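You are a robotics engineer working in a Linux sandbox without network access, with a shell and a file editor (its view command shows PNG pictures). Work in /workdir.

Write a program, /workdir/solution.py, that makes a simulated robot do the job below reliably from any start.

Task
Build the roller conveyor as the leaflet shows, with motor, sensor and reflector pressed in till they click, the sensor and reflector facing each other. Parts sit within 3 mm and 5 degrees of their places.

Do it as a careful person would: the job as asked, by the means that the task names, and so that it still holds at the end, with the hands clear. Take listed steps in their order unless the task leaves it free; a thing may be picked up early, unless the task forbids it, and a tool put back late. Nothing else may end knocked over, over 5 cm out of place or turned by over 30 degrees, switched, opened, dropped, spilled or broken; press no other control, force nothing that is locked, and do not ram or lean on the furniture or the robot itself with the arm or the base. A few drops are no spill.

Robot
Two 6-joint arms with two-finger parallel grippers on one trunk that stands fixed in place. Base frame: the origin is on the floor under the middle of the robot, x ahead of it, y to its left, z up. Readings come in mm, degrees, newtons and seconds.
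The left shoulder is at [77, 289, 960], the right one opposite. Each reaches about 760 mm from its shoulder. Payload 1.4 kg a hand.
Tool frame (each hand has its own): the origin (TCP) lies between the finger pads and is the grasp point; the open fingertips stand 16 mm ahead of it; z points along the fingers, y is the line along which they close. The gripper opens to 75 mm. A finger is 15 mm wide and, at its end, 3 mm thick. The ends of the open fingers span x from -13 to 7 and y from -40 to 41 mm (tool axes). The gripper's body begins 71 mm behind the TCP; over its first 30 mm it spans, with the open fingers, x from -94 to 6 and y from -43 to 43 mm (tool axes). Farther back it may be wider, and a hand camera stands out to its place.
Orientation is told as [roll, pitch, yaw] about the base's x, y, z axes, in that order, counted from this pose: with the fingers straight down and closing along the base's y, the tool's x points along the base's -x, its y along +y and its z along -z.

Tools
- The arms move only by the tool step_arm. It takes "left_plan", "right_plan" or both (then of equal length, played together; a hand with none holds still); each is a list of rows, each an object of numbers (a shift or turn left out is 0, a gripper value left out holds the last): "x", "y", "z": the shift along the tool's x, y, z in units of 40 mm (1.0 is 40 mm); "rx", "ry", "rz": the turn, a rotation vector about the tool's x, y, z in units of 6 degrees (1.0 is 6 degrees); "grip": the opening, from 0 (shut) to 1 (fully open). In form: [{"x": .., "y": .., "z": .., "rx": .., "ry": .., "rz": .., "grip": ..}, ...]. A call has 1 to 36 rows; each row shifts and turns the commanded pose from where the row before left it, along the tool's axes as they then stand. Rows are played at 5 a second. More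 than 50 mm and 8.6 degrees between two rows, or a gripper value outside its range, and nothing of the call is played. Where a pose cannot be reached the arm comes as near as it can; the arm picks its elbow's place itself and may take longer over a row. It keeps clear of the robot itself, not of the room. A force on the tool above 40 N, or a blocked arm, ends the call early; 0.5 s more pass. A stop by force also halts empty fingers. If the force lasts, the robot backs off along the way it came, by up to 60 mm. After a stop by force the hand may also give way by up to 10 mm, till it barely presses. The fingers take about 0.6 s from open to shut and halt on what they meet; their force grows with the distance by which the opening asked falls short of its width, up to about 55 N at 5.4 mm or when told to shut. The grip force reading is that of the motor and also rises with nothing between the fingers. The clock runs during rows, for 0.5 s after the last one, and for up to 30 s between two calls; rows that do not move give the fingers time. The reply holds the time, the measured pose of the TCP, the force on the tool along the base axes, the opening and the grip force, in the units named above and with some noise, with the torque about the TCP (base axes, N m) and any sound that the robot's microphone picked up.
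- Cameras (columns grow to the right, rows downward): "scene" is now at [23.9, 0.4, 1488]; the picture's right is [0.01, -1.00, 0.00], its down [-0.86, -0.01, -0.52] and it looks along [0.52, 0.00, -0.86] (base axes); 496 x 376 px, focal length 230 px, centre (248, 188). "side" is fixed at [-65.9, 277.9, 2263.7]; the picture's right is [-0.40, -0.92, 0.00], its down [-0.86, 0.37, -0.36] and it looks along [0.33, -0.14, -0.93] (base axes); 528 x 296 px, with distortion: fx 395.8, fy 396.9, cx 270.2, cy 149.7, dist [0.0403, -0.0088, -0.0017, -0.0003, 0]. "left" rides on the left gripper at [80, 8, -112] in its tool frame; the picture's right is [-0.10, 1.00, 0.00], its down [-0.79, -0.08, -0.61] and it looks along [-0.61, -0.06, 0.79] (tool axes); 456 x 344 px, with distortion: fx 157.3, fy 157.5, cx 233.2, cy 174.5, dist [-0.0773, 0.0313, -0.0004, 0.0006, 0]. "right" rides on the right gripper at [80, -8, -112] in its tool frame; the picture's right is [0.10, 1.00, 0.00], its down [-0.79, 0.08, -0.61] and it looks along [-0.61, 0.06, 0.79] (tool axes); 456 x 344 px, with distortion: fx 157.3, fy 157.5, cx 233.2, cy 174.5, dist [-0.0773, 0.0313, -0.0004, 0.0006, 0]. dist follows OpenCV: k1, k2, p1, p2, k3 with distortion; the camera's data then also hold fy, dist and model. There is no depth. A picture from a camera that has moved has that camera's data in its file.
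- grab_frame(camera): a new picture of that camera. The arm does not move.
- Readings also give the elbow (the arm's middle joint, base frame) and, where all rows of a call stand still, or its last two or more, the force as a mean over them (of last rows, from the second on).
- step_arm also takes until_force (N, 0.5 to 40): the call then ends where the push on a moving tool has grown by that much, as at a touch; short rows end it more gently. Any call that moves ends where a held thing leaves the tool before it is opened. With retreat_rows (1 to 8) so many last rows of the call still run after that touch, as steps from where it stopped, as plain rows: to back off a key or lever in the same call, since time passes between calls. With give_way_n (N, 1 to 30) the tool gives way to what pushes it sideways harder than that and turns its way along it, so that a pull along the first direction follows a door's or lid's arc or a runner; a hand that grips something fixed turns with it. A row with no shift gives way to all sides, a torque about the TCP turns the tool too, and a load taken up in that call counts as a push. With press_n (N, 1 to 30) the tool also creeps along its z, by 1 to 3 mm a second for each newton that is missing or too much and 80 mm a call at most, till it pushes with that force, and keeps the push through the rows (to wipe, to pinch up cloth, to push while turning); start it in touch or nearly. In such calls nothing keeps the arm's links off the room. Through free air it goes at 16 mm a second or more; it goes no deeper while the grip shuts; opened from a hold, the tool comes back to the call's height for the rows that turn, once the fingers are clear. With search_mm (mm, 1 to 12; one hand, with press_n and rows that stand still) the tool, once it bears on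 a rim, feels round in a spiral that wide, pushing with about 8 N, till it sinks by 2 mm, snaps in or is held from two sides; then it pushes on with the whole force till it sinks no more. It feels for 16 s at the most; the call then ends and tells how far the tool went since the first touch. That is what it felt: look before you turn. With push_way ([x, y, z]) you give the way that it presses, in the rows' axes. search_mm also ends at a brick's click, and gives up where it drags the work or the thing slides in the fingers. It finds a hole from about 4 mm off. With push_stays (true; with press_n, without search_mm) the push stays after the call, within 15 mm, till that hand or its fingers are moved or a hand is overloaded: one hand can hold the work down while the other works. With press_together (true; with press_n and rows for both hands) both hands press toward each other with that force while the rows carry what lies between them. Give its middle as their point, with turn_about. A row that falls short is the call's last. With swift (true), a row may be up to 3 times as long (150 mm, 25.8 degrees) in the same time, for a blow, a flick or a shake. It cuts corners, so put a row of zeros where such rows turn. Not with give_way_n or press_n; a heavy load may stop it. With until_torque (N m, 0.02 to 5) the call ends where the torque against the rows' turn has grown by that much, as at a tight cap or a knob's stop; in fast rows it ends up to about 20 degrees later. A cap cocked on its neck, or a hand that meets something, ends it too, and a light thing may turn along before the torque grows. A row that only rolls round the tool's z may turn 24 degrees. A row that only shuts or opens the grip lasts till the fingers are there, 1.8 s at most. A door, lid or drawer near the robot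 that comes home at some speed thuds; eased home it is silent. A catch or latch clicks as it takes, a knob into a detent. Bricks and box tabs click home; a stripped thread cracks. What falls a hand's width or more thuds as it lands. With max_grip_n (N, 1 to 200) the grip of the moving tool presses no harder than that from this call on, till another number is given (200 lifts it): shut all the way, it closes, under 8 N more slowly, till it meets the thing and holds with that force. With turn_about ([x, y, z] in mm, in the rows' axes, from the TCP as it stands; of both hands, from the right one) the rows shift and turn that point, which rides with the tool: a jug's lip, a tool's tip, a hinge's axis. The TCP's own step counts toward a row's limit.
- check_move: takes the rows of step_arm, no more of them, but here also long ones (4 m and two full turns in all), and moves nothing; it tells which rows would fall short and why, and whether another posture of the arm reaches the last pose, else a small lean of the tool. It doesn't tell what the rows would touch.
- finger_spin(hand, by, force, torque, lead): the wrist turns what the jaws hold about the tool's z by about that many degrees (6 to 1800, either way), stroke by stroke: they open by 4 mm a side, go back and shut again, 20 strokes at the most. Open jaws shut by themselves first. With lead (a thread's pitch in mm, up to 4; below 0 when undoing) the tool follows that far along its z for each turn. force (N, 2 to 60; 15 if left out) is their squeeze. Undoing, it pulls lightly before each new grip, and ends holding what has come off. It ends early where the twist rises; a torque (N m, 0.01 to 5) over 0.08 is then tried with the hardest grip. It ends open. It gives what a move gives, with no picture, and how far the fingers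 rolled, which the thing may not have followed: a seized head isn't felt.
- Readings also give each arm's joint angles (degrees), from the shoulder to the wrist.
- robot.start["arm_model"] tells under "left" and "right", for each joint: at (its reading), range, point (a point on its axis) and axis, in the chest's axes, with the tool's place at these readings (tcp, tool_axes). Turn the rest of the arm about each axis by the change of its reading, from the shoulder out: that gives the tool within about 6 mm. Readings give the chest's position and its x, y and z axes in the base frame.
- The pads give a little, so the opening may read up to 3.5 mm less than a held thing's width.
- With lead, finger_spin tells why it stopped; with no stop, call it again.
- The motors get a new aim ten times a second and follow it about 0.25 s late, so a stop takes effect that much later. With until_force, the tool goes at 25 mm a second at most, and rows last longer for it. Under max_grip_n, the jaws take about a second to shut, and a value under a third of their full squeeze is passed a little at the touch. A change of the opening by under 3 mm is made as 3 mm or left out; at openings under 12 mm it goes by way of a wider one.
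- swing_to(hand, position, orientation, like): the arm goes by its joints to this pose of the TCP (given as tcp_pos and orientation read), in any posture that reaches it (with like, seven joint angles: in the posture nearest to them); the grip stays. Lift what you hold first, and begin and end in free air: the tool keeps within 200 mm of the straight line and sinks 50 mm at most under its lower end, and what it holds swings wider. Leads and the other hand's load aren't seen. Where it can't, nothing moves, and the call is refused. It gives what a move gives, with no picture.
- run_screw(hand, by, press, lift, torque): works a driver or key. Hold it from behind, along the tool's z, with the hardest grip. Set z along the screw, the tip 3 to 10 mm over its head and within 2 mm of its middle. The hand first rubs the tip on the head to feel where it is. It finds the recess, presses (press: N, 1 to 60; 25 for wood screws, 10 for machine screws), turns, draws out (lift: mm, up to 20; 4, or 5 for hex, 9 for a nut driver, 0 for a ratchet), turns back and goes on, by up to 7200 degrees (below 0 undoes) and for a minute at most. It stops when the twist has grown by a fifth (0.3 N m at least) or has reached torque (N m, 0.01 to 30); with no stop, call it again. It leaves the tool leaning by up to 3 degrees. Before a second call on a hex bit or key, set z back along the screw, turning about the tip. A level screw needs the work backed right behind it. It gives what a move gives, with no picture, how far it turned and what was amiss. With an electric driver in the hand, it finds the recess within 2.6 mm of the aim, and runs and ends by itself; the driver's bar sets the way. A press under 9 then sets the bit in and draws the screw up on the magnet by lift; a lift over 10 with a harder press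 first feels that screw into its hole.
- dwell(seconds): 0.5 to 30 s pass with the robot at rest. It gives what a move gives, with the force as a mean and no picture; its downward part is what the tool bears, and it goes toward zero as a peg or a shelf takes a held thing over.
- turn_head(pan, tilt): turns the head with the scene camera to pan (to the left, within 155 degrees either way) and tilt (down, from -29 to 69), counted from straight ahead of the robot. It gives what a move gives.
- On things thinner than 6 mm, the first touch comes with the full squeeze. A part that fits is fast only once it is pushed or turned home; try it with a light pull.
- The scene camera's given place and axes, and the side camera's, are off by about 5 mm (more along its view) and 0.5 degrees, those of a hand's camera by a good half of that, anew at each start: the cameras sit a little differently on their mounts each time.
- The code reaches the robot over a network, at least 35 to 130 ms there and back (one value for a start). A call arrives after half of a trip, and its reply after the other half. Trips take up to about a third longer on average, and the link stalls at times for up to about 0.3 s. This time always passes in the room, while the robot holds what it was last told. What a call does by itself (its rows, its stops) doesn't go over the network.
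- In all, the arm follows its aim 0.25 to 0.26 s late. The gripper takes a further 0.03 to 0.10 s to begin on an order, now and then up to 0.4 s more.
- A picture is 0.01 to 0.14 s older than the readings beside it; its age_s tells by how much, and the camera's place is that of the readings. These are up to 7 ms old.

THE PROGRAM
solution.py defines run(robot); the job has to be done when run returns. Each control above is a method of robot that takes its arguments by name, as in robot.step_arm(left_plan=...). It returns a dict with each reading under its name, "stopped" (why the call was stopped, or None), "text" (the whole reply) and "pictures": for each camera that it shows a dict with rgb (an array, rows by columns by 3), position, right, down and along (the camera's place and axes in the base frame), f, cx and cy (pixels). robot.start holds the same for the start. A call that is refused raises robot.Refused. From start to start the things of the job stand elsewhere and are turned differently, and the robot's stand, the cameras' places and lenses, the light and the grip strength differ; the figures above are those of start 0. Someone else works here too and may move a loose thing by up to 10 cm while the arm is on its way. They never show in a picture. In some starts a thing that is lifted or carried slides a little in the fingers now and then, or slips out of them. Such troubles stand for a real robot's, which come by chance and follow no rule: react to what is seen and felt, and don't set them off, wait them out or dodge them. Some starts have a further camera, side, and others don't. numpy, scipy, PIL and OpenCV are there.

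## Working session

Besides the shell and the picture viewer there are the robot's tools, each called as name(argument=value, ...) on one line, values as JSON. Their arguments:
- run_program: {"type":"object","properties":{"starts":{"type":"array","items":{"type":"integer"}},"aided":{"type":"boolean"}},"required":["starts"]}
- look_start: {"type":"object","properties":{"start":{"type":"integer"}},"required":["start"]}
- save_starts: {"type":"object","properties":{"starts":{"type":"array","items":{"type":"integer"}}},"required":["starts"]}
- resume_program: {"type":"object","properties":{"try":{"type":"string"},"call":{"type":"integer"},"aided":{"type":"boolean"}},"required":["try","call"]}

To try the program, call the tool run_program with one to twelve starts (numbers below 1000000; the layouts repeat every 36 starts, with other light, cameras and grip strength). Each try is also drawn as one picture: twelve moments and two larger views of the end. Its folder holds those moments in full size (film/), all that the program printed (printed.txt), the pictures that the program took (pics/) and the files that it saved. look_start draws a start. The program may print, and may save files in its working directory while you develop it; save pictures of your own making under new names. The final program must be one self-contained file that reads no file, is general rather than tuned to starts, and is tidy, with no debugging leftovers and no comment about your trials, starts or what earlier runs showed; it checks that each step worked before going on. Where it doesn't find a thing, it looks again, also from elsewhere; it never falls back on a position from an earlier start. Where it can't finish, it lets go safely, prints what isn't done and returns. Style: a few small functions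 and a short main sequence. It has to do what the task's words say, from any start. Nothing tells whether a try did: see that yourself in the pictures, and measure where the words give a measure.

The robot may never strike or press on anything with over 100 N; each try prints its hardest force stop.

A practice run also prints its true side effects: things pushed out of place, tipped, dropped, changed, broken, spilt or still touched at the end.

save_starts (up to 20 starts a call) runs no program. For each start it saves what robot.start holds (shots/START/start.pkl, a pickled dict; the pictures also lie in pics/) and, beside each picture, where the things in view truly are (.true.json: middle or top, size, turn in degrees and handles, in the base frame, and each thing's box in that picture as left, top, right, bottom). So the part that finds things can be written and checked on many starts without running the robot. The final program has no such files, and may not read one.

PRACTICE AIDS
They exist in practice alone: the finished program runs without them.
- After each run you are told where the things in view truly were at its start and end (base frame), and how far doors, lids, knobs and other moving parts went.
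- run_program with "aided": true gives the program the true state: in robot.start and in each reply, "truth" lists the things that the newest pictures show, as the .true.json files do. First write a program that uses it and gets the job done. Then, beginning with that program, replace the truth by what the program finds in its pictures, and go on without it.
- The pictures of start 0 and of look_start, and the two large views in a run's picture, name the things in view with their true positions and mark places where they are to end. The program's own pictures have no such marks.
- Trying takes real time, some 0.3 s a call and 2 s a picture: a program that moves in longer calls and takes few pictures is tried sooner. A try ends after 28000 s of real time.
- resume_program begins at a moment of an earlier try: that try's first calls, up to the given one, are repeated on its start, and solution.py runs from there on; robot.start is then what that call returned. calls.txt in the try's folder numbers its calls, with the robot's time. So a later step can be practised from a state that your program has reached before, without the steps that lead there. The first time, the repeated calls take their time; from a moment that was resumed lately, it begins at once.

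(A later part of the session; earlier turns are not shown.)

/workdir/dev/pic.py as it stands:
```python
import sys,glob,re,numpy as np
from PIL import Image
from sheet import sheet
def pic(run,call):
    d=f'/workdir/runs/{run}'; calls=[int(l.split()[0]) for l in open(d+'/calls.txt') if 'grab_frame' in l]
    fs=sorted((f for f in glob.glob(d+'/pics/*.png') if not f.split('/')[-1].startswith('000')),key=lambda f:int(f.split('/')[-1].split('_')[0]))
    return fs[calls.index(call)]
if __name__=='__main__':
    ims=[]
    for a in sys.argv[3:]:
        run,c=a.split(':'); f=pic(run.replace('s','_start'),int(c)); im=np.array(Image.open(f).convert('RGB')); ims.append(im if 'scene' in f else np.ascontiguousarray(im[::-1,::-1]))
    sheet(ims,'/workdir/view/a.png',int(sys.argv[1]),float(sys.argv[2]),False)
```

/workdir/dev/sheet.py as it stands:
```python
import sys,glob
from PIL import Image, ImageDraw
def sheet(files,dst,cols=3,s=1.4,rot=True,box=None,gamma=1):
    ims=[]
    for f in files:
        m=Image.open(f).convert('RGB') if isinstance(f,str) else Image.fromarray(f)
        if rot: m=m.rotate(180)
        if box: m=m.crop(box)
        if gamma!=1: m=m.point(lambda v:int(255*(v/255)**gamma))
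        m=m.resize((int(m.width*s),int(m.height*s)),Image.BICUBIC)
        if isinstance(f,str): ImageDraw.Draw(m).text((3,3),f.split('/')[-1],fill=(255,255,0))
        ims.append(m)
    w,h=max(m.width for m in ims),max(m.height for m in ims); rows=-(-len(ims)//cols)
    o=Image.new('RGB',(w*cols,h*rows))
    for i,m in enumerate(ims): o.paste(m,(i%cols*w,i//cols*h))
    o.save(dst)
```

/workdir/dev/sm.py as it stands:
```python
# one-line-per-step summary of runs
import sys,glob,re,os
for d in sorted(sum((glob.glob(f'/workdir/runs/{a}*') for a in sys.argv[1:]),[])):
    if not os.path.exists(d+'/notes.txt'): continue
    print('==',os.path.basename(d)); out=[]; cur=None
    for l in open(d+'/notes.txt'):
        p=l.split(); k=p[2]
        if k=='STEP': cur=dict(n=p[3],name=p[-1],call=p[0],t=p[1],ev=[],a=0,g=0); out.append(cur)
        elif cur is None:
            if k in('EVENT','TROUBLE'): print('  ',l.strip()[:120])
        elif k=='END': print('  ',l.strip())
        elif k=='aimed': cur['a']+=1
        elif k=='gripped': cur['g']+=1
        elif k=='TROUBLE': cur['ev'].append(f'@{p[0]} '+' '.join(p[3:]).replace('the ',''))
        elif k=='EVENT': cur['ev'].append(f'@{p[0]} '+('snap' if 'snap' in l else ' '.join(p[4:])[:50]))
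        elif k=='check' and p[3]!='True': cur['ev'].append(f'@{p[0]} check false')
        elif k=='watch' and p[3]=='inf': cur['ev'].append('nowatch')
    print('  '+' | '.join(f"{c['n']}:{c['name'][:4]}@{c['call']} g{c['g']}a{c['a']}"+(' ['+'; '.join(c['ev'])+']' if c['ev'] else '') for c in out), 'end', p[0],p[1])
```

run_program(starts=[72,74,75,77,80,82,83,88,89,97,102,103], aided=true)

```text
start 72: the program ran to its end; ended at 1586 s after 954 calls; force stops 0; side effects: none; picture: runs/033_start72/film.png
truly, at the start (base frame, mm): conveyor bed middle [445.0, -1.0, 752.0], turned -85.0 degrees; side frame middle [452.0, 310.0, 775.0], turned -82.0 degrees; guide rail middle [287.0, 340.0, 748.0], turned 55.0 degrees; side frame middle [644.0, 374.0, 775.0], turned 116.0 degrees; guide rail middle [385.0, 346.0, 748.0], turned -90.0 degrees; drive roller middle [475.0, -486.0, 751.0], turned 98.0 degrees; steel roller middle [258.0, -290.0, 751.0], turned -180.0 degrees; steel roller middle [286.0, -128.0, 751.0], turned 167.0 degrees; steel roller middle [373.0, -249.0, 759.0], turned -90.0 degrees; steel roller middle [571.0, -265.0, 751.0], turned 166.0 degrees; end stop middle [385.0, -441.0, 770.0], turned -96.0 degrees; gear motor middle [641.0, -377.0, 754.0], turned -37.0 degrees; light sensor middle [493.0, -261.0, 800.0], turned -83.0 degrees; reflector middle [500.0, -325.0, 800.0], turned -83.0 degrees; roller cradle middle [373.0, -292.0, 746.0], turned -90.0 degrees; post stand middle [496.0, -293.0, 749.0], turned -83.0 degrees
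truly, at the end (base frame, mm): conveyor bed middle [445.0, -1.0, 752.0], turned -85.0 degrees; side frame middle [503.0, 4.0, 786.0], turned 95.0 degrees; guide rail middle [399.0, -5.0, 817.0], turned -85.0 degrees; side frame middle [387.0, -6.0, 786.0], turned -85.0 degrees; guide rail middle [491.0, 3.0, 817.0], turned 95.0 degrees; drive roller middle [439.0, 79.0, 796.0], turned 94.0 degrees; steel roller middle [445.0, -2.0, 796.0], turned 95.0 degrees; steel roller middle [441.0, 38.0, 796.0], turned 95.0 degrees; steel roller middle [451.0, -82.0, 796.0], turned -85.0 degrees; steel roller middle [447.0, -41.0, 796.0], turned 95.0 degrees; end stop middle [455.0, -107.0, 807.0], turned -85.0 degrees; gear motor middle [446.0, 79.0, 768.0], turned -85.0 degrees; light sensor middle [362.0, -49.0, 803.0], turned -85.0 degrees; reflector middle [536.0, -33.0, 803.0], turned -85.0 degrees; roller cradle middle [373.0, -292.0, 746.0], turned -90.0 degrees
built 144

start 74: the program ran to its end; ended at 1450 s after 867 calls; force stops 0; side effects: none; picture: runs/033_start74/film.png
truly, at the start (base frame, mm): conveyor bed middle [425.0, 52.0, 752.0], turned -99.0 degrees; side frame middle [446.0, 394.0, 775.0], turned -93.0 degrees; guide rail middle [257.0, 179.0, 748.0], turned 81.0 degrees; side frame middle [603.0, 424.0, 775.0], turned -131.0 degrees; guide rail middle [366.0, 363.0, 748.0], turned -74.0 degrees; drive roller middle [356.0, -333.0, 759.0], turned -100.0 degrees; steel roller middle [349.0, -377.0, 759.0], turned -100.0 degrees; steel roller middle [464.0, -518.0, 751.0], turned 53.0 degrees; steel roller middle [696.0, -230.0, 751.0], turned 82.0 degrees; steel roller middle [248.0, -112.0, 751.0], turned 176.0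 degrees; end stop middle [527.0, -410.0, 770.0], turned -93.0 degrees; gear motor middle [517.0, -178.0, 754.0], turned 115.0 degrees; light sensor middle [507.0, -267.0, 800.0], turned -92.0 degrees; reflector middle [504.0, -332.0, 800.0], turned -92.0 degrees; roller cradle middle [364.0, -289.0, 746.0], turned -100.0 degrees; post stand middle [505.0, -299.0, 749.0], turned -92.0 degrees
truly, at the end (base frame, mm): conveyor bed middle [425.0, 52.0, 752.0], turned -99.0 degrees; side frame middle [368.0, 61.0, 786.0], turned -99.0 degrees; guide rail middle [379.0, 59.0, 817.0], turned 81.0 degrees; side frame middle [482.0, 43.0, 786.0], turned 81.0 degrees; guide rail middle [470.0, 44.0, 817.0], turned -99.0 degrees; drive roller middle [438.0, 131.0, 796.0], turned -99.0 degrees; steel roller middle [419.0, 12.0, 796.0], turned -99.0 degrees; steel roller middle [431.0, 91.0, 796.0], turned 81.0 degrees; steel roller middle [413.0, -27.0, 796.0], turned 81.0 degrees; steel roller middle [425.0, 52.0, 796.0], turned -99.0 degrees; end stop middle [410.0, -53.0, 807.0], turned -99.0 degrees; gear motor middle [445.0, 130.0, 768.0], turned -99.0 degrees; light sensor middle [333.0, 26.0, 803.0], turned -98.0 degrees; reflector middle [506.0, -1.0, 803.0], turned -98.0 degrees; roller cradle middle [364.0, -289.0, 746.0], turned -100.0 degrees
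built 131

start 75: the program ran to its end; ended at 1414 s after 809 calls; force stops 0; side effects: none; picture: runs/033_start75/film.png
truly, at the start (base frame, mm): conveyor bed middle [438.0, 58.0, 752.0], turned -89.0 degrees; side frame middle [426.0, 386.0, 775.0], turned -93.0 degrees; guide rail middle [464.0, 234.0, 748.0], turned 3.0 degrees; side frame middle [695.0, 440.0, 775.0], turned 142.0 degrees; guide rail middle [294.0, 328.0, 748.0], turned -66.0 degrees; drive roller middle [378.0, -270.0, 759.0], turned -88.0 degrees; steel roller middle [335.0, -402.0, 751.0], turned -70.0 degrees; steel roller middle [266.0, 169.0, 751.0], turned -140.0 degrees; steel roller middle [276.0, -167.0, 751.0], turned 162.0 degrees; steel roller middle [530.0, -447.0, 751.0], turned -131.0 degrees; end stop middle [623.0, -333.0, 770.0], turned -68.0 degrees; gear motor middle [282.0, -24.0, 754.0], turned -11.0 degrees; light sensor middle [526.0, -222.0, 800.0], turned -95.0 degrees; reflector middle [519.0, -287.0, 800.0], turned -95.0 degrees; roller cradle middle [377.0, -224.0, 746.0], turned -88.0 degrees; post stand middle [522.0, -255.0, 749.0], turned -95.0 degrees
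truly, at the end (base frame, mm): conveyor bed middle [438.0, 58.0, 752.0], turned -89.0 degrees; side frame middle [496.0, 59.0, 786.0], turned 91.0 degrees; guide rail middle [485.0, 59.0, 817.0], turned -88.0 degrees; side frame middle [380.0, 56.0, 786.0], turned -89.0 degrees; guide rail middle [392.0, 56.0, 817.0], turned 91.0 degrees; drive roller middle [437.0, 138.0, 796.0], turned -89.0 degrees; steel roller middle [439.0, -23.0, 796.0], turned -89.0 degrees; steel roller middle [438.0, 97.0, 796.0], turned -89.0 degrees; steel roller middle [438.0, 18.0, 796.0], turned 92.0 degrees; steel roller middle [439.0, 58.0, 796.0], turned -89.0 degrees; end stop middle [439.0, -49.0, 807.0], turned -89.0 degrees; gear motor middle [444.0, 138.0, 768.0], turned -88.0 degrees; light sensor middle [352.0, 16.0, 803.0], turned -89.0 degrees; reflector middle [527.0, 20.0, 803.0], turned -89.0 degrees; roller cradle middle [377.0, -224.0, 746.0], turned -88.0 degrees
built 108

start 77: the program ran to its end; ended at 2003 s after 1141 calls; force stops 0; side effects: none; picture: runs/033_start77/film.png
truly, at the start (base frame, mm): conveyor bed middle [372.0, 32.0, 752.0], turned 168.0 degrees; side frame middle [441.0, 319.0, 775.0], turned -88.0 degrees; guide rail middle [355.0, 397.0, 748.0], turned 78.0 degrees; side frame middle [590.0, 417.0, 775.0], turned 67.0 degrees; guide rail middle [275.0, 311.0, 748.0], turned 76.0 degrees; drive roller middle [527.0, -507.0, 751.0], turned -10.0 degrees; steel roller middle [316.0, -452.0, 751.0], turned 119.0 degrees; steel roller middle [497.0, -176.0, 751.0], turned -54.0 degrees; steel roller middle [355.0, -237.0, 759.0], turned -89.0 degrees; steel roller middle [250.0, -277.0, 751.0], turned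 168.0 degrees; end stop middle [571.0, -407.0, 770.0], turned -81.0 degrees; gear motor middle [648.0, -335.0, 754.0], turned -173.0 degrees; light sensor middle [510.0, -271.0, 800.0], turned -101.0 degrees; reflector middle [496.0, -335.0, 800.0], turned -101.0 degrees; roller cradle middle [355.0, -280.0, 746.0], turned -89.0 degrees; post stand middle [503.0, -303.0, 749.0], turned -101.0 degrees
truly, at the end (base frame, mm): conveyor bed middle [372.0, 32.0, 752.0], turned 168.0 degrees; side frame middle [360.0, -25.0, 786.0], turned -12.0 degrees; guide rail middle [363.0, -13.0, 817.0], turned -12.0 degrees; side frame middle [384.0, 89.0, 786.0], turned 168.0 degrees; guide rail middle [382.0, 78.0, 817.0], turned -12.0 degrees; drive roller middle [449.0, 14.0, 796.0], turned 168.0 degrees; steel roller middle [371.0, 31.0, 796.0], turned 168.0 degrees; steel roller middle [411.0, 23.0, 796.0], turned -12.0 degrees; steel roller middle [293.0, 47.0, 796.0], turned -12.0 degrees; steel roller middle [333.0, 40.0, 796.0], turned 168.0 degrees; end stop middle [268.0, 53.0, 807.0], turned 168.0 degrees; gear motor middle [449.0, 8.0, 768.0], turned 168.0 degrees; light sensor middle [351.0, 125.0, 803.0], turned 168.0 degrees; reflector middle [315.0, -46.0, 803.0], turned 168.0 degrees; roller cradle middle [355.0, -280.0, 746.0], turned -89.0 degrees
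built 182

start 80: the program ran to its end; ended at 1575 s after 875 calls; force stops 0; side effects: none; picture: runs/033_start80/film.png
truly, at the start (base frame, mm): conveyor bed middle [431.0, 117.0, 752.0], turned 92.0 degrees; side frame middle [452.0, 419.0, 775.0], turned -87.0 degrees; guide rail middle [356.0, 455.0, 748.0], turned -78.0 degrees; side frame middle [529.0, 452.0, 775.0], turned -85.0 degrees; guide rail middle [257.0, 407.0, 748.0], turned 95.0 degrees; drive roller middle [377.0, -215.0, 759.0], turned -79.0 degrees; steel roller middle [373.0, -411.0, 751.0], turned -110.0 degrees; steel roller middle [252.0, -107.0, 751.0], turned 157.0 degrees; steel roller middle [360.0, -128.0, 759.0], turned -79.0 degrees; steel roller middle [588.0, -406.0, 751.0], turned 111.0 degrees; end stop middle [635.0, -282.0, 770.0], turned -80.0 degrees; gear motor middle [270.0, -223.0, 754.0], turned 127.0 degrees; light sensor middle [520.0, -82.0, 800.0], turned -113.0 degrees; reflector middle [494.0, -141.0, 800.0], turned -113.0 degrees; roller cradle middle [368.0, -170.0, 746.0], turned -79.0 degrees; post stand middle [507.0, -111.0, 749.0], turned -113.0 degrees
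truly, at the end (base frame, mm): conveyor bed middle [431.0, 118.0, 752.0], turned 92.0 degrees; side frame middle [488.0, 119.0, 786.0], turned 91.0 degrees; guide rail middle [477.0, 118.0, 817.0], turned 91.0 degrees; side frame middle [373.0, 116.0, 786.0], turned -88.0 degrees; guide rail middle [384.0, 116.0, 817.0], turned -88.0 degrees; drive roller middle [434.0, 38.0, 796.0], turned -89.0 degrees; steel roller middle [431.0, 77.0, 796.0], turned -89.0 degrees; steel roller middle [429.0, 117.0, 796.0], turned -89.0 degrees; steel roller middle [428.0, 197.0, 796.0], turned 91.0 degrees; steel roller middle [428.0, 157.0, 796.0], turned 91.0 degrees; end stop middle [426.0, 224.0, 807.0], turned 92.0 degrees; gear motor middle [425.0, 37.0, 768.0], turned 91.0 degrees; light sensor middle [517.0, 160.0, 803.0], turned 92.0 degrees; reflector middle [342.0, 155.0, 803.0], turned 92.0 degrees
built 132

start 82: the program ran to its end; ended at 1596 s after 886 calls; force stops 0; side effects: none; picture: runs/033_start82/film.png
truly, at the start (base frame, mm): conveyor bed middle [403.0, 130.0, 752.0], turned -9.0 degrees; side frame middle [566.0, 505.0, 775.0], turned 14.0 degrees; guide rail middle [306.0, 374.0, 748.0], turned -78.0 degrees; side frame middle [678.0, 398.0, 775.0], turned 167.0 degrees; guide rail middle [382.0, 431.0, 748.0], turned -96.0 degrees; drive roller middle [368.0, -210.0, 759.0], turned -102.0 degrees; steel roller middle [422.0, -369.0, 751.0], turned -69.0 degrees; steel roller middle [248.0, -68.0, 751.0], turned -4.0 degrees; steel roller middle [386.0, -123.0, 759.0], turned -102.0 degrees; steel roller middle [269.0, -346.0, 751.0], turned -89.0 degrees; end stop middle [619.0, -180.0, 770.0], turned -93.0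 degrees; gear motor middle [566.0, -234.0, 754.0], turned -72.0 degrees; light sensor middle [489.0, -98.0, 800.0], turned -84.0 degrees; reflector middle [494.0, -163.0, 800.0], turned -84.0 degrees; roller cradle middle [377.0, -165.0, 746.0], turned -102.0 degrees; post stand middle [491.0, -131.0, 749.0], turned -84.0 degrees
truly, at the end (base frame, mm): conveyor bed middle [403.0, 130.0, 752.0], turned -9.0 degrees; side frame middle [393.0, 72.0, 786.0], turned -9.0 degrees; guide rail middle [395.0, 84.0, 817.0], turned 170.0 degrees; side frame middle [412.0, 187.0, 786.0], turned 171.0 degrees; guide rail middle [411.0, 175.0, 817.0], turned 171.0 degrees; drive roller middle [324.0, 144.0, 796.0], turned -10.0 degrees; steel roller middle [402.0, 128.0, 796.0], turned -9.0 degrees; steel roller middle [363.0, 137.0, 796.0], turned -9.0 degrees; steel roller middle [442.0, 122.0, 796.0], turned -9.0 degrees; steel roller middle [482.0, 118.0, 796.0], turned -9.0 degrees; end stop middle [507.0, 113.0, 807.0], turned 171.0 degrees; gear motor middle [326.0, 150.0, 768.0], turned -9.0 degrees; light sensor middle [429.0, 37.0, 803.0], turned -10.0 degrees; reflector middle [457.0, 210.0, 803.0], turned -10.0 degrees
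built 149

start 83: the program ran to its end; ended at 1522 s after 836 calls; force stops 0; side effects: none; picture: runs/033_start83/film.png
truly, at the start (base frame, mm): conveyor bed middle [432.0, 131.0, 752.0], turned -175.0 degrees; side frame middle [443.0, 404.0, 775.0], turned -90.0 degrees; guide rail middle [312.0, 452.0, 748.0], turned 87.0 degrees; side frame middle [631.0, 379.0, 775.0], turned 146.0 degrees; guide rail middle [356.0, 389.0, 748.0], turned -91.0 degrees; drive roller middle [348.0, -280.0, 759.0], turned -95.0 degrees; steel roller middle [502.0, -59.0, 751.0], turned -12.0 degrees; steel roller middle [446.0, -174.0, 751.0], turned 175.0 degrees; steel roller middle [330.0, -457.0, 751.0], turned 36.0 degrees; steel roller middle [387.0, -33.0, 751.0], turned -69.0 degrees; end stop middle [460.0, -397.0, 770.0], turned -113.0 degrees; gear motor middle [239.0, -211.0, 754.0], turned -76.0 degrees; light sensor middle [531.0, -219.0, 800.0], turned -87.0 degrees; reflector middle [533.0, -284.0, 800.0], turned -87.0 degrees; roller cradle middle [352.0, -235.0, 746.0], turned -95.0 degrees; post stand middle [532.0, -252.0, 749.0], turned -87.0 degrees
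truly, at the end (base frame, mm): conveyor bed middle [432.0, 131.0, 752.0], turned -175.0 degrees; side frame middle [437.0, 73.0, 786.0], turned 5.0 degrees; guide rail middle [436.0, 85.0, 817.0], turned 5.0 degrees; side frame middle [427.0, 189.0, 786.0], turned -175.0 degrees; guide rail middle [428.0, 178.0, 817.0], turned -175.0 degrees; drive roller middle [512.0, 136.0, 796.0], turned 5.0 degrees; steel roller middle [352.0, 123.0, 796.0], turned 5.0 degrees; steel roller middle [392.0, 126.0, 796.0], turned -175.0 degrees; steel roller middle [432.0, 130.0, 796.0], turned -175.0 degrees; steel roller middle [471.0, 136.0, 796.0], turned -175.0 degrees; end stop middle [326.0, 120.0, 807.0], turned 5.0 degrees; gear motor middle [513.0, 130.0, 768.0], turned -175.0 degrees; light sensor middle [385.0, 215.0, 803.0], turned -175.0 degrees; reflector middle [400.0, 40.0, 803.0], turned -175.0 degrees; roller cradle middle [352.0, -236.0, 746.0], turned -95.0 degrees
built 110

start 88: the program ran to its end; ended at 1582 s after 906 calls; force stops 0; side effects: none; picture: runs/033_start88/film.png
truly, at the start (base frame, mm): conveyor bed middle [385.0, 33.0, 752.0], turned 178.0 degrees; side frame middle [444.0, 334.0, 775.0], turned -88.0 degrees; guide rail middle [263.0, 292.0, 748.0], turned -91.0 degrees; side frame middle [625.0, 334.0, 775.0], turned 1.0 degrees; guide rail middle [349.0, 361.0, 748.0], turned -105.0 degrees; drive roller middle [702.0, -272.0, 751.0], turned -110.0 degrees; steel roller middle [241.0, -194.0, 751.0], turned -19.0 degrees; steel roller middle [479.0, -150.0, 751.0], turned 164.0 degrees; steel roller middle [419.0, -517.0, 751.0], turned -40.0 degrees; steel roller middle [368.0, -296.0, 759.0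], turned -89.0 degrees; end stop middle [629.0, -410.0, 770.0], turned -126.0 degrees; gear motor middle [356.0, -142.0, 754.0], turned -157.0 degrees; light sensor middle [489.0, -278.0, 800.0], turned -88.0 degrees; reflector middle [491.0, -343.0, 800.0], turned -88.0 degrees; roller cradle middle [368.0, -294.0, 746.0], turned -89.0 degrees; post stand middle [489.0, -310.0, 749.0], turned -88.0 degrees
truly, at the end (base frame, mm): conveyor bed middle [385.0, 33.0, 752.0], turned 178.0 degrees; side frame middle [382.0, -25.0, 786.0], turned -2.0 degrees; guide rail middle [387.0, 80.0, 817.0], turned -2.0 degrees; side frame middle [387.0, 91.0, 786.0], turned 178.0 degrees; guide rail middle [383.0, -13.0, 817.0], turned 178.0 degrees; drive roller middle [464.0, 27.0, 796.0], turned -2.0 degrees; steel roller middle [425.0, 29.0, 796.0], turned -2.0 degrees; steel roller middle [385.0, 31.0, 796.0], turned 177.0 degrees; steel roller middle [345.0, 32.0, 796.0], turned -2.0 degrees; steel roller middle [305.0, 36.0, 796.0], turned -2.0 degrees; end stop middle [279.0, 36.0, 807.0], turned -2.0 degrees; gear motor middle [465.0, 21.0, 768.0], turned 178.0 degrees; light sensor middle [349.0, 122.0, 803.0], turned 177.0 degrees; reflector middle [342.0, -54.0, 803.0], turned 177.0 degrees; roller cradle middle [368.0, -294.0, 746.0], turned -89.0 degrees
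built 119

start 89: the program ran to its end; ended at 1667 s after 912 calls; force stops 0; side effects: conv roller3 is still touched; picture: runs/033_start89/film.png
truly, at the start (base frame, mm): conveyor bed middle [454.0, 113.0, 752.0], turned -167.0 degrees; side frame middle [520.0, 423.0, 775.0], turned -86.0 degrees; guide rail middle [362.0, 455.0, 748.0], turned -96.0 degrees; side frame middle [607.0, 412.0, 775.0], turned -83.0 degrees; guide rail middle [449.0, 422.0, 748.0], turned -97.0 degrees; drive roller middle [296.0, -162.0, 751.0], turned -24.0 degrees; steel roller middle [405.0, -248.0, 759.0], turned -93.0 degrees; steel roller middle [415.0, -72.0, 759.0], turned -93.0 degrees; steel roller middle [708.0, -277.0, 751.0], turned -171.0 degrees; steel roller middle [427.0, -472.0, 751.0], turned 5.0 degrees; end stop middle [575.0, -364.0, 770.0], turned -95.0 degrees; gear motor middle [585.0, -107.0, 754.0], turned -81.0 degrees; light sensor middle [516.0, -81.0, 800.0], turned -89.0 degrees; reflector middle [517.0, -146.0, 800.0], turned -89.0 degrees; roller cradle middle [410.0, -158.0, 746.0], turned -93.0 degrees; post stand middle [516.0, -113.0, 749.0], turned -89.0 degrees
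truly, at the end (base frame, mm): conveyor bed middle [454.0, 113.0, 752.0], turned -167.0 degrees; side frame middle [467.0, 57.0, 786.0], turned 13.0 degrees; guide rail middle [362.0, 455.0, 748.0], turned -96.0 degrees; side frame middle [441.0, 170.0, 786.0], turned -167.0 degrees; guide rail middle [449.0, 422.0, 748.0], turned -97.0 degrees; drive roller middle [531.0, 132.0, 796.0], turned 13.0 degrees; steel roller middle [454.0, 112.0, 796.0], turned 13.0 degrees; steel roller middle [410.0, -36.0, 758.0], turned 29.0 degrees; steel roller middle [176.0, -522.0, 1000.0], turned -138.0 degrees; steel roller middle [493.0, 121.0, 796.0], turned -167.0 degrees; end stop middle [575.0, -364.0, 770.0], turned -95.0 degrees; gear motor middle [534.0, 123.0, 768.0], turned -168.0 degrees; light sensor middle [516.0, -81.0, 800.0], turned -89.0 degrees; reflector middle [517.0, -146.0, 800.0], turned -89.0 degrees
not finished: 6 too many troubles

start 97: the program ran to its end; ended at 1614 s after 961 calls; force stops 0; side effects: none; picture: runs/033_start97/film.png
truly, at the start (base frame, mm): conveyor bed middle [457.0, 45.0, 752.0], turned -12.0 degrees; side frame middle [488.0, 326.0, 775.0], turned -89.0 degrees; guide rail middle [316.0, 415.0, 748.0], turned -92.0 degrees; side frame middle [612.0, 375.0, 775.0], turned -68.0 degrees; guide rail middle [404.0, 298.0, 748.0], turned 66.0 degrees; drive roller middle [402.0, -284.0, 759.0], turned -91.0 degrees; steel roller middle [585.0, -389.0, 751.0], turned -84.0 degrees; steel roller middle [347.0, -430.0, 751.0], turned -44.0 degrees; steel roller middle [599.0, -438.0, 751.0], turned -85.0 degrees; steel roller middle [301.0, -298.0, 751.0], turned -178.0 degrees; end stop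 middle [630.0, -344.0, 770.0], turned -85.0 degrees; gear motor middle [661.0, -289.0, 754.0], turned 37.0 degrees; light sensor middle [521.0, -207.0, 800.0], turned -91.0 degrees; reflector middle [519.0, -272.0, 800.0], turned -91.0 degrees; roller cradle middle [403.0, -238.0, 746.0], turned -91.0 degrees; post stand middle [520.0, -239.0, 749.0], turned -91.0 degrees
truly, at the end (base frame, mm): conveyor bed middle [457.0, 45.0, 752.0], turned -12.0 degrees; side frame middle [469.0, 102.0, 786.0], turned 168.0 degrees; guide rail middle [466.0, 90.0, 817.0], turned 168.0 degrees; side frame middle [444.0, -12.0, 786.0], turned -12.0 degrees; guide rail middle [446.0, -1.0, 817.0], turned -12.0 degrees; drive roller middle [378.0, 60.0, 796.0], turned -12.0 degrees; steel roller middle [456.0, 43.0, 796.0], turned -12.0 degrees; steel roller middle [417.0, 53.0, 796.0], turned -12.0 degrees; steel roller middle [534.0, 27.0, 796.0], turned -12.0 degrees; steel roller middle [496.0, 36.0, 796.0], turned -12.0 degrees; end stop middle [560.0, 21.0, 807.0], turned -12.0 degrees; gear motor middle [380.0, 69.0, 768.0], turned -12.0 degrees; light sensor middle [478.0, -49.0, 803.0], turned -12.0 degrees; reflector middle [514.0, 123.0, 803.0], turned -11.0 degrees; roller cradle middle [403.0, -238.0, 746.0], turned -91.0 degrees
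built 128

start 102: the program ran to its end; ended at 684 s after 238 calls; force stops 0; side effects: none; picture: runs/033_start102/film.png
truly, at the start (base frame, mm): conveyor bed middle [369.0, 29.0, 752.0], turned -92.0 degrees; side frame middle [387.0, 465.0, 775.0], turned 98.0 degrees; guide rail middle [219.0, 295.0, 748.0], turned -96.0 degrees; side frame middle [515.0, 460.0, 775.0], turned 99.0 degrees; guide rail middle [302.0, 421.0, 748.0], turned -85.0 degrees; drive roller middle [610.0, -232.0, 751.0], turned 27.0 degrees; steel roller middle [329.0, -426.0, 751.0], turned -69.0 degrees; steel roller middle [196.0, -218.0, 751.0], turned 165.0 degrees; steel roller middle [203.0, 85.0, 751.0], turned 163.0 degrees; steel roller middle [557.0, -441.0, 751.0], turned -90.0 degrees; end stop middle [594.0, -336.0, 770.0], turned -61.0 degrees; gear motor middle [204.0, -66.0, 754.0], turned -29.0 degrees; light sensor middle [423.0, -218.0, 800.0], turned -102.0 degrees; reflector middle [409.0, -281.0, 800.0], turned -102.0 degrees; roller cradle middle [315.0, -245.0, 746.0], turned -90.0 degrees; post stand middle [416.0, -250.0, 749.0], turned -102.0 degrees
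truly, at the end (base frame, mm): conveyor bed middle [369.0, 29.0, 752.0], turned -92.0 degrees; side frame middle [387.0, 465.0, 775.0], turned 98.0 degrees; guide rail middle [219.0, 295.0, 748.0], turned -96.0 degrees; side frame middle [515.0, 460.0, 775.0], turned 99.0 degrees; guide rail middle [302.0, 421.0, 748.0], turned -85.0 degrees; drive roller middle [610.0, -232.0, 751.0], turned 27.0 degrees; steel roller middle [329.0, -426.0, 751.0], turned -69.0 degrees; steel roller middle [196.0, -218.0, 751.0], turned 165.0 degrees; steel roller middle [203.0, 85.0, 751.0], turned 163.0 degrees; steel roller middle [557.0, -441.0, 751.0], turned -90.0 degrees; end stop middle [594.0, -336.0, 770.0], turned -61.0 degrees; gear motor middle [204.0, -66.0, 754.0], turned -29.0 degrees; light sensor middle [423.0, -218.0, 800.0], turned -102.0 degrees; reflector middle [409.0, -281.0, 800.0], turned -102.0 degrees; roller cradle middle [315.0, -245.0, 746.0], turned -90.0 degrees; post stand middle [416.0, -250.0, 749.0], turned -102.0 degrees
not finished: 0 too many troubles

start 103: the program ran to its end; ended at 1601 s after 897 calls; force stops 0; side effects: none; picture: runs/033_start103/film.png
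truly, at the start (base frame, mm): conveyor bed middle [443.0, -8.0, 752.0], turned 157.0 degrees; side frame middle [451.0, 367.0, 775.0], turned -102.0 degrees; guide rail middle [356.0, 332.0, 748.0], turned 80.0 degrees; side frame middle [703.0, 390.0, 775.0], turned -39.0 degrees; guide rail middle [293.0, 281.0, 748.0], turned -87.0 degrees; drive roller middle [301.0, -276.0, 751.0], turned 179.0 degrees; steel roller middle [656.0, -470.0, 751.0], turned -46.0 degrees; steel roller middle [372.0, -492.0, 751.0], turned 51.0 degrees; steel roller middle [707.0, -290.0, 751.0], turned 25.0 degrees; steel roller middle [415.0, -296.0, 759.0], turned -90.0 degrees; end stop middle [589.0, -391.0, 770.0], turned -92.0 degrees; gear motor middle [503.0, -456.0, 754.0], turned 2.0 degrees; light sensor middle [531.0, -269.0, 800.0], turned -77.0 degrees; reflector middle [545.0, -332.0, 800.0], turned -77.0 degrees; roller cradle middle [415.0, -295.0, 746.0], turned -90.0 degrees; post stand middle [538.0, -300.0, 749.0], turned -77.0 degrees
truly, at the end (base frame, mm): conveyor bed middle [443.0, -8.0, 752.0], turned 157.0 degrees; side frame middle [420.0, -61.0, 786.0], turned -23.0 degrees; guide rail middle [461.0, 34.0, 817.0], turned -23.0 degrees; side frame middle [466.0, 44.0, 786.0], turned 157.0 degrees; guide rail middle [424.0, -51.0, 817.0], turned -23.0 degrees; drive roller middle [516.0, -40.0, 796.0], turned 156.0 degrees; steel roller middle [406.0, 6.0, 796.0], turned -24.0 degrees; steel roller middle [480.0, -26.0, 796.0], turned 156.0 degrees; steel roller middle [369.0, 22.0, 796.0], turned 156.0 degrees; steel roller middle [442.0, -10.0, 796.0], turned -24.0 degrees; end stop middle [346.0, 33.0, 807.0], turned -24.0 degrees; gear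 motor middle [514.0, -47.0, 768.0], turned 157.0 degrees; light sensor middle [441.0, 88.0, 803.0], turned 157.0 degrees; reflector middle [372.0, -74.0, 803.0], turned 157.0 degrees; roller cradle middle [415.0, -295.0, 746.0], turned -90.0 degrees
built 132
```

```bash
cd /workdir/dev; cat > en1.py <<'EOF'
import sys,glob,re,numpy as np
for f in sorted(glob.glob(f'/workdir/runs/{sys.argv[1]}_start*/notes.txt')):
    L=[l for l in open(f) if ' END ' in l]
    if not L: print(f.split('/')[-2],'-'); continue
    out=[]
    for p in L[0].split('END ')[1].split(' | '):
        m=re.search(r'(.*) (-?[\d.]+),(-?[\d.]+),(-?[\d.]+) y(-?\d+)',p)
        out.append(f'{np.linalg.norm([float(m[i]) for i in (2,3,4)]):.1f}' if m else '?')
    print(f.split('/')[-2],' '.join(out))
EOF
python en1.py 033; python sm.py 033 | grep -v END | sed -e 's/ g1a[12] |/ |/g; s/\[@[0-9]* snap\]//g; s/[0-9]*:[a-z]*@[0-9]* *|//g; s/  */ /g' | cut -c1-420
```

```text
033_start102 -
033_start103 0.7 0.6 1.1 1.0 2.4 2.2 1.7 1.3 1.3 0.5 0.9 0.8 0.7
033_start72 0.7 0.7 0.7 1.1 1.0 1.0 1.5 1.7 0.4 0.4 1.0 1.3 0.4
033_start74 1.0 0.2 0.2 0.6 0.6 0.3 0.6 0.6 1.0 0.7 1.7 1.2 0.5
033_start75 1.1 0.5 1.1 0.5 1.3 1.0 0.8 1.1 1.1 1.3 1.5 1.4 0.7
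033_start77 1.1 0.7 0.7 1.9 0.8 1.5 0.5 1.9 0.7 1.2 1.3 1.4 0.6
033_start80 0.8 0.5 1.1 0.4 1.7 2.2 1.9 1.0 1.1 1.6 1.4 1.2 0.4
033_start82 1.2 0.2 1.6 1.5 1.0 2.2 1.8 0.6 1.0 1.1 1.0 0.4 1.0
033_start83 0.8 0.7 0.7 2.0 1.8 1.0 1.6 1.1 0.4 1.3 1.9 0.6 0.4
033_start88 0.9 1.2 0.5 3.3 2.6 2.0 2.4 0.4 0.6 1.1 0.9 1.0 0.5
033_start89 -
033_start97 1.1 0.7 1.3 1.9 1.0 2.3 0.8 1.9 0.7 1.8 2.2 0.5 0.6
== 033_start102
 0:moto@74 g0a0 [@114 no way to grasp motor; @132 [right hand out of reach, approached as far as the; @133 right arm was held up; @149 [left hand out of reach, approached as far as the ; @150 left arm was held up; @167 [right hand out of reach, approached as far as the; @168 right arm was held up; @180 [right hand out of reach, approached as far as the; @181 right arm was held up; @196 [right hand out of reach, appro
== 033_start103
 0:moto@66 g2a1 [@101 motor is not where it was; @171 snap] | 2:fram@233 g2a2 | 4:roll@376 g2a2 [@391 [stopped in row 6 (right hand): the held thing lef; @391 right arm was held up] | 11:sens@785 g2a1 | 12:refl@851 g1a1 end 897 1600s
== 033_start72
 0:moto@64 g3a1 [@98 motor is not where it was; @193 snap] | 6:roll@489 g1a6 | 11:sens@841 g1a1 | 12:refl@878 g2a1 end 954 1586s
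== 033_start74
 0:moto@67 g2a1 | 1:fram@169 g2a2 [@186 [stopped in row 7 (left hand): the held thing left; @186 left arm was held up] | 11:sens@788 g1a1 | 12:refl@828 g1a1 end 867 1450s
== 033_start75
 0:moto@65 g2a1 | 5:roll@379 g1a3 | 9:rail@612 g1a1 [@622 guide rail is not where it was] | 11:sens@728 g1a1 | 12:refl@767 g1a1 end 809 1414s
== 033_start77
 0:moto@70 g3a1 | 3:roll@286 g2a12 [@418 drive roller does not go in; @535 drive roller does not go in] | 7:roll@774 g1a3 [nowatch; nowatch] | 10:stop@930 g3a2 [@946 [stopped in row 9 (right hand): the held thing lef; @946 right arm was held up; nowatch] | 11:sens@1043 g1a1 | 12:refl@1088 g1a1 end 1141 2003s
== 033_start80
 0:moto@70 g3a1 [@124 motor is not where it was; @191 snap] | 10:stop@648 g2a2 | 11:sens@739 g2a1 | 12:refl@805 g2a1 end 875 1575s
== 033_start82
 0:moto@68 g3a1 | 3:roll@282 g1a2 [nowatch; nowatch] | 4:roll@340 g1a4 | 5:roll@416 g1a2 [@427 steel roller is not where it was] | 6:roll@484 g2a2 | 7:roll@546 g2a2 | 10:stop@696 g2a2 | 11:sens@783 g1a1 | 12:refl@825 g1a2 [@876 [stopped in row 6 (left hand): the arm was blocked; @877 snap] end 886 1596s
== 033_start83
 0:moto@68 g2a1 [@122 motor is not where it was; @170 snap] | 3:roll@263 g1a4 | 11:sens@724 g2a1 | 12:refl@791 g1a1 end 836 1522s
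== 033_start88
 0:moto@68 g2a1 | 1:fram@167 g1a2 [@173 side frame is not where it was] | 2:fram@243 g2a1 | 5:roll@419 g1a4 | 7:roll@569 g1a4 | 11:sens@820 g1a1 | 12:refl@861 g1a1 end 906 1582s
== 033_start89
 0:moto@68 g3a1 [@182 no motor is to be found; @304 snap] | 6:roll@567 g1a15 [@748 steel roller does not go in; @885 steel roller does not go in; @894 no way to put steel roller down; @897 no way to put steel roller down; @900 no way to put steel roller down; @903 no way to put steel roller down; @906 no way to put steel roller down; @909 no way to put steel roller down; @912 no way to put steel roller down] end 912 
== 033_start97
 0:moto@64 g4a1 | 1:fram@197 g1a4 | 3:roll@348 g1a4 | 7:roll@608 g1a2 [@619 steel roller is not where it was; @639 steel roller is not where it was] | 11:sens@849 g1a1 | 12:refl@895 g2a1 end 961 1614s
```

```bash
cd /workdir/dev; cat > ro1.py <<'EOF'
import sys,re
run,a,b=sys.argv[1],int(sys.argv[2]),int(sys.argv[3]); last=None
for l in open(f'/workdir/runs/{run.replace("s","_start")}/notes.txt'):
    w=l.split(); n=int(w[0])
    if not a<=n<=b: continue
    v=lambda:' '.join(np for np in re.search(r'\[(.*?)\]',l)[1].split())
    if w[2]=='easiest': print(); print(n,'E',v(),end=' ')
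    elif w[2]=='dipped': x=v().split(); print('| d',w[3][:2],*x[:3],x[4],x[5],end=' '); last=1
    elif w[2]=='leant': x=v().split(); print('| l',*x[:3],x[4],end=' ')
    elif w[2]=='bed' and last: x=v().split(); print('=>',*x[:3],x[4],x[5],'T',re.search(r'true \[(.*?)\]',l)[1],end=' '); last=None
    elif w[2]=='rubbed': x=v().split(); print('| R',*x[:3],end=' ')
    elif w[2] in('take','TROUBLE','seated','centre','detour','gripped'): print('\n',l.strip()[:110],end='')
print()
EOF
python ro1.py 033s77 286 600 | cut -c1-260; python ro1.py 033s89 567 760 | cut -c1-260
```

```text
 291 553s take drive roller 0.40 right 15 42.00
 299 565s gripped 20.90 22 [0.1 -0.6 0.9 -0.3 -0.2 0.1]
307 E 0.0 0.7 | d 30 -2.9 3.3 26.8 7.5 -1.3 | l 3.5 5.1 23.4 7.7 | l 1.6 3.9 18.4 0.6 => 0.6 6.0 22.6 1.0 -0.3 T -83.0 0.8 67.7 | R 1.4 0.9 9.9 
 325 617s centre [1.4 -0.3] [0.7 0.8] 0.42
 327 617s seated 9.34 9.56 8.71 9.06
333 E 0.0 0.7 | d 30 2.4 5.2 23.4 -8.6 1.1 | l -3.0 7.8 25.6 -8.0 | l -5.2 8.8 21.6 0.7 => -6.8 9.6 23.0 0.8 -0.6 T -85.4 -6.9 69.7 | R -10.8 10.8 22.0 
360 E 0.0 1.3 | d 30 -3.6 3.7 26.6 7.7 -1.5 | l 1.4 5.2 25.4 7.9 | l -0.7 5.0 21.5 0.9 => -2.0 5.1 23.1 1.2 0.0 T -81.2 -2.9 68.7 | R 2.1 0.3 12.0 
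 377 696s centre [1.7 -1.6] [-0.5 -0.8] 0.36
 379 696s seated 11.53 11.94 11.68 12.04
385 E 0.0 1.1 | d 30 4.4 3.2 22.0 -8.6 1.9 | l -3.0 3.8 22.5 -8.1 | l -1.4 2.1 14.7 -0.6 => -0.9 1.5 13.1 -0.9 -0.1 T -79.4 -1.5 58.7 | d 15 0.7 3.4 15.1 -1.5 0.3 => -0.2 4.2 17.2 -1.3 0.2 T -81.6 -1.0 62.7 | R 1.7 0.9 7.6 
 414 744s centre [1.5 -0.4] [0.5 0.6] 0.43
 416 744s seated 7.19 8.91 7.25 8.90
 418 747s TROUBLE the drive roller does not go in
433 E 0.0 2.3 | d 30 -2.4 3.6 26.4 7.3 -1.1 | l 1.1 6.1 25.6 8.0 | l 0.9 4.8 19.9 0.7 => -0.3 4.5 20.8 0.8 -0.1 T -80.6 -0.8 66.7 | R 1.9 0.7 10.1 
 454 818s centre [1.5 -0.8] [0.2 0.4] 0.41
 456 818s seated 9.76 10.19 9.07 9.28
462 E 0.0 1.3 | d 30 4.1 4.4 27.9 -8.1 1.5 | l -3.9 5.8 28.0 -7.4 | l -3.8 5.2 21.7 0.3 => -3.9 5.8 22.4 0.1 0.0 T -81.9 -4.1 67.7 | R -4.2 3.1 21.9 
485 E 0.0 1.0 | d 30 -1.8 3.5 24.3 6.9 -1.4 | l 1.2 5.8 25.2 7.9 | l 0.9 4.1 20.0 0.7 => -0.7 4.5 20.6 1.0 0.0 T -81.6 -1.0 66.7 | R 2.1 0.4 11.4 
 500 891s centre [1.8 -1.2] [0.3 -0.2] 0.36
 502 891s seated 10.98 11.35 10.73 11.36
508 E 0.0 0.1 | d 30 5.9 3.1 24.0 -7.0 1.7 | l -2.4 3.6 24.1 -7.9 | l -1.3 2.1 15.0 -0.5 => -1.8 0.8 14.2 -0.8 0.3 T -78.2 -2.3 59.7 | d 15 0.1 -0.3 12.4 -1.6 0.1 => -0.6 0.9 14.3 -1.6 -0.0 T -78.4 -1.3 59.7 | R -0.8 1.0 7.3 
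 531 936s centre [-0.9 -0.2] [-0.4 0.9] 0.42
 533 936s seated 6.71 8.33 6.89 8.42
 535 940s TROUBLE the drive roller does not go in
 544 961s detour 10.06 6.86
 555 987s take drive roller 0.77 right 14 42.00
 563 998s gripped 20.60 22 [0.6 0.5 0.2 0.3 -0.1 0.1]
571 E 0.0 0.0 | d 30 -2.9 2.9 26.0 7.5 -1.2 | l 2.9 3.6 21.7 7.7 | l 2.7 3.0 16.2 0.3 => 1.7 3.5 18.6 0.6 -0.3 T -80.0 1.4 63.7 | d 15 1.3 2.3 11.1 0.4 0.0 => 0.8 3.0 12.7 0.5 -0.2 T -81.0 1.2 57.7 | R 1.7 0.0 2.1 
 597 1051s centre [1.4 -0.3] [-0.3 -0.4] 0.65
 599 1051s seated 0.96 1.14 -0.97 -0.52

 573 1159s take steel roller 22.66 right 140 72.00
 582 1178s gripped 21.10 22 [-2.2 -0.8 -4.3 0.1 1.3 -0.5]
590 E 0.1 0.1 | d 30 -6.6 7.3 17.7 9.0 -1.3 | l 0.4 4.5 16.4 8.6 | l 2.4 5.0 21.7 0.3 => 3.3 4.5 22.0 0.2 -0.3 T 43.0 8.5 67.7 | R -0.6 3.6 8.8 
 609 1233s centre [0.2 -3.0] [-1.7 -2.9] 0.23
 613 1236s centre [0.1 -3.0] [-2.0 -2.3] 0.25
 617 1238s centre [0.3 -3.3] [-0.7 -4.0] 0.20
 621 1241s centre [0.4 -3.2] [-0.7 -3.4] 0.16
 623 1241s seated 8.01 9.74 16.24 25.98
629 E 0.1 1.1 | d 30 1.9 7.0 22.6 -8.1 1.5 | l -0.5 5.7 23.4 -8.2 | l 0.8 3.8 17.6 -1.4 => 1.3 1.9 17.5 -1.3 0.9 T 39.3 1.2 58.7 | d 15 -0.9 3.6 15.2 -1.7 0.4 => -1.0 1.2 15.9 -0.8 -0.1 T 39.3 1.2 58.7 | R -0.9 1.7 14.3 
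660 E 0.1 1.6 | d 30 -5.6 6.7 24.1 7.4 -1.4 | l 2.9 5.2 23.2 7.6 | l 2.0 3.8 17.6 0.1 => 2.8 3.2 16.2 0.6 -0.2 T 40.5 -2.2 62.7 | d 15 2.2 2.9 14.5 0.7 -0.1 => 2.8 1.1 16.7 0.8 -0.1 T 38.4 -2.7 62.7 | R 2.6 1.3 16.3 
697 E 0.1 1.7 | d 30 3.3 6.5 25.3 -8.0 1.1 | l -1.9 6.6 20.5 -7.9 | l -1.1 2.8 16.0 -0.8 => -0.5 1.4 15.9 -0.7 0.7 T 38.3 1.4 61.7 | d 15 -1.1 3.9 15.3 -1.0 -0.3 => -0.6 2.0 16.2 -0.2 -0.4 T 39.3 1.2 58.7 | R -1.2 1.4 9.7 
 732 1383s centre [0.5 0.1] [-1.4 0.6] 0.35
 736 1385s centre [0.5 0.1] [-1.5 0.6] 0.42
 740 1387s centre [0.5 -0.0] [-1.8 0.5] 0.45
 744 1390s centre [0.5 -0.2] [-1.2 0.6] 0.42
 746 1390s seated 9.23 10.65 12.70 12.86
 748 1393s TROUBLE the steel roller does not go in
 757 1415s detour 7.01 999.00
```

```bash
cd /workdir/dev; ls ../runs/033_start89/dump | awk -F_ '$1>=620 && $1<=750 && /load|both/' | tr '\n' ' '; awk '$1>=620 && $1<=750' ../runs/033_start89/notes.txt | grep -E " (load|both) " | cut -c1-130; python pic.py 2 1.6 033s89:745 033s89:746 033s77:326 033s77:327; awk '$1>=320 && $1<=323' ../runs/033_start77/trace.txt | cut -c1-200
```

```text
0623_both.pkl 0623_load.pkl 0629_both.pkl 0629_load.pkl 0632_both.pkl 0632_load.pkl 0644_both.pkl 0644_load.pkl 0660_both.pkl 0660_load.pkl 0697_both.pkl 0697_load.pkl 0700_both.pkl 0700_load.pkl 0714_both.pkl 0714_load.pkl 0746_both.pkl 0746_load.pkl 623 1241s load 0.41 4 [2.4 -0.0 -4.0 -0.0 9.0 0.0] 20.40
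623 1241s both [-3.8 3.9 15.8 0.7 10.9 -0.4] true [41.8 11.9 60.7] err [-0.2 -8.7 0.5]
629 1249s load 0.57 0 [2.3 0.0 0.2 -0.0 0.6 -0.1] 20.40
629 1249s both [-7.4 7.5 40.7 1.3 11.7 -0.5] true [41.0 13.1 85.7] err [-0.2 -6.3 0.7]
632 1254s load 0.51 0 [3.3 0.0 -0.7 -0.0 0.8 0.0] 20.40
632 1254s both [-1.1 0.8 36.7 -1.4 -6.4 0.3] true [35.6 3.1 77.7] err [-0.8 -2.6 3.6]
644 1272s load 0.49 1 [2.2 -0.1 1.0 0.0 0.4 -0.0] 20.40
644 1272s both [-1.0 2.9 17.3 0.5 -1.3 0.5] true [40.5 1.9 58.7] err [-0.3 -1.6 3.8]
660 1293s load 0.72 1 [0.1 -0.1 5.2 0.0 1.8 -0.0] 20.40
660 1293s both [-1.7 6.6 37.8 0.8 0.5 -0.1] true [39.5 2.2 84.7] err [0.9 -1.2 -1.4]
697 1339s load 0.69 0 [-0.6 -0.1 -0.4 0.0 0.4 0.1] 20.60
697 1339s both [1.9 7.8 45.0 0.9 1.1 -0.0] true [39.8 -1.0 90.7] err [0.5 -1.6 -0.0]
700 1343s load 0.62 0 [-0.3 0.2 0.6 0.0 -0.0 -0.1] 20.60
700 1343s both [2.2 9.7 42.4 -1.1 -7.3 2.3] true [42.0 -0.5 88.7] err [0.6 -2.4 -0.2]
714 1363s load 0.39 0 [1.3 -0.1 -4.6 0.0 -1.4 -0.0] 20.60
714 1363s both [-1.6 2.2 19.8 0.2 -2.4 0.5] true [39.3 1.2 61.7] err [-0.2 -0.3 3.2]
746 1390s load 0.38 5 [-10.3 -0.2 -4.2 -0.0 -1.7 -0.1] 20.60
746 1390s both [9.1 1.0 12.4 -0.1 -0.3 -0.6] true [40.7 2.9 54.7] err [-1.5 -12.8 2.7]
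320 r 35 q 44.74 54.09 -27.94 -39.56 -5.42 34.00 lag -0.02 0.98 0.90 1.51 0.47 -0.69 bias -0.02 -0.62 0.02 -0.26 -0.18 0.00 F [0.8, 0.8, 1.5] w 20.9
322 r 6 q 44.74 54.18 -27.92 -39.62 -5.31 34.09 lag -0.02 1.94 0.98 0.91 0.95 -0.76 bias -0.02 -0.62 0.02 -0.26 -0.18 0.00 F [-3.6, -4.6, 3.0] w 20.9
323 r 6 q 44.74 54.26 -28.00 -39.62 -5.32 34.07 lag -0.02 1.82 1.38 0.73 1.09 -0.57 bias -0.02 -0.62 0.02 -0.26 -0.18 0.00 F [-1.6, -2.6, 2.0] w 20.9
```

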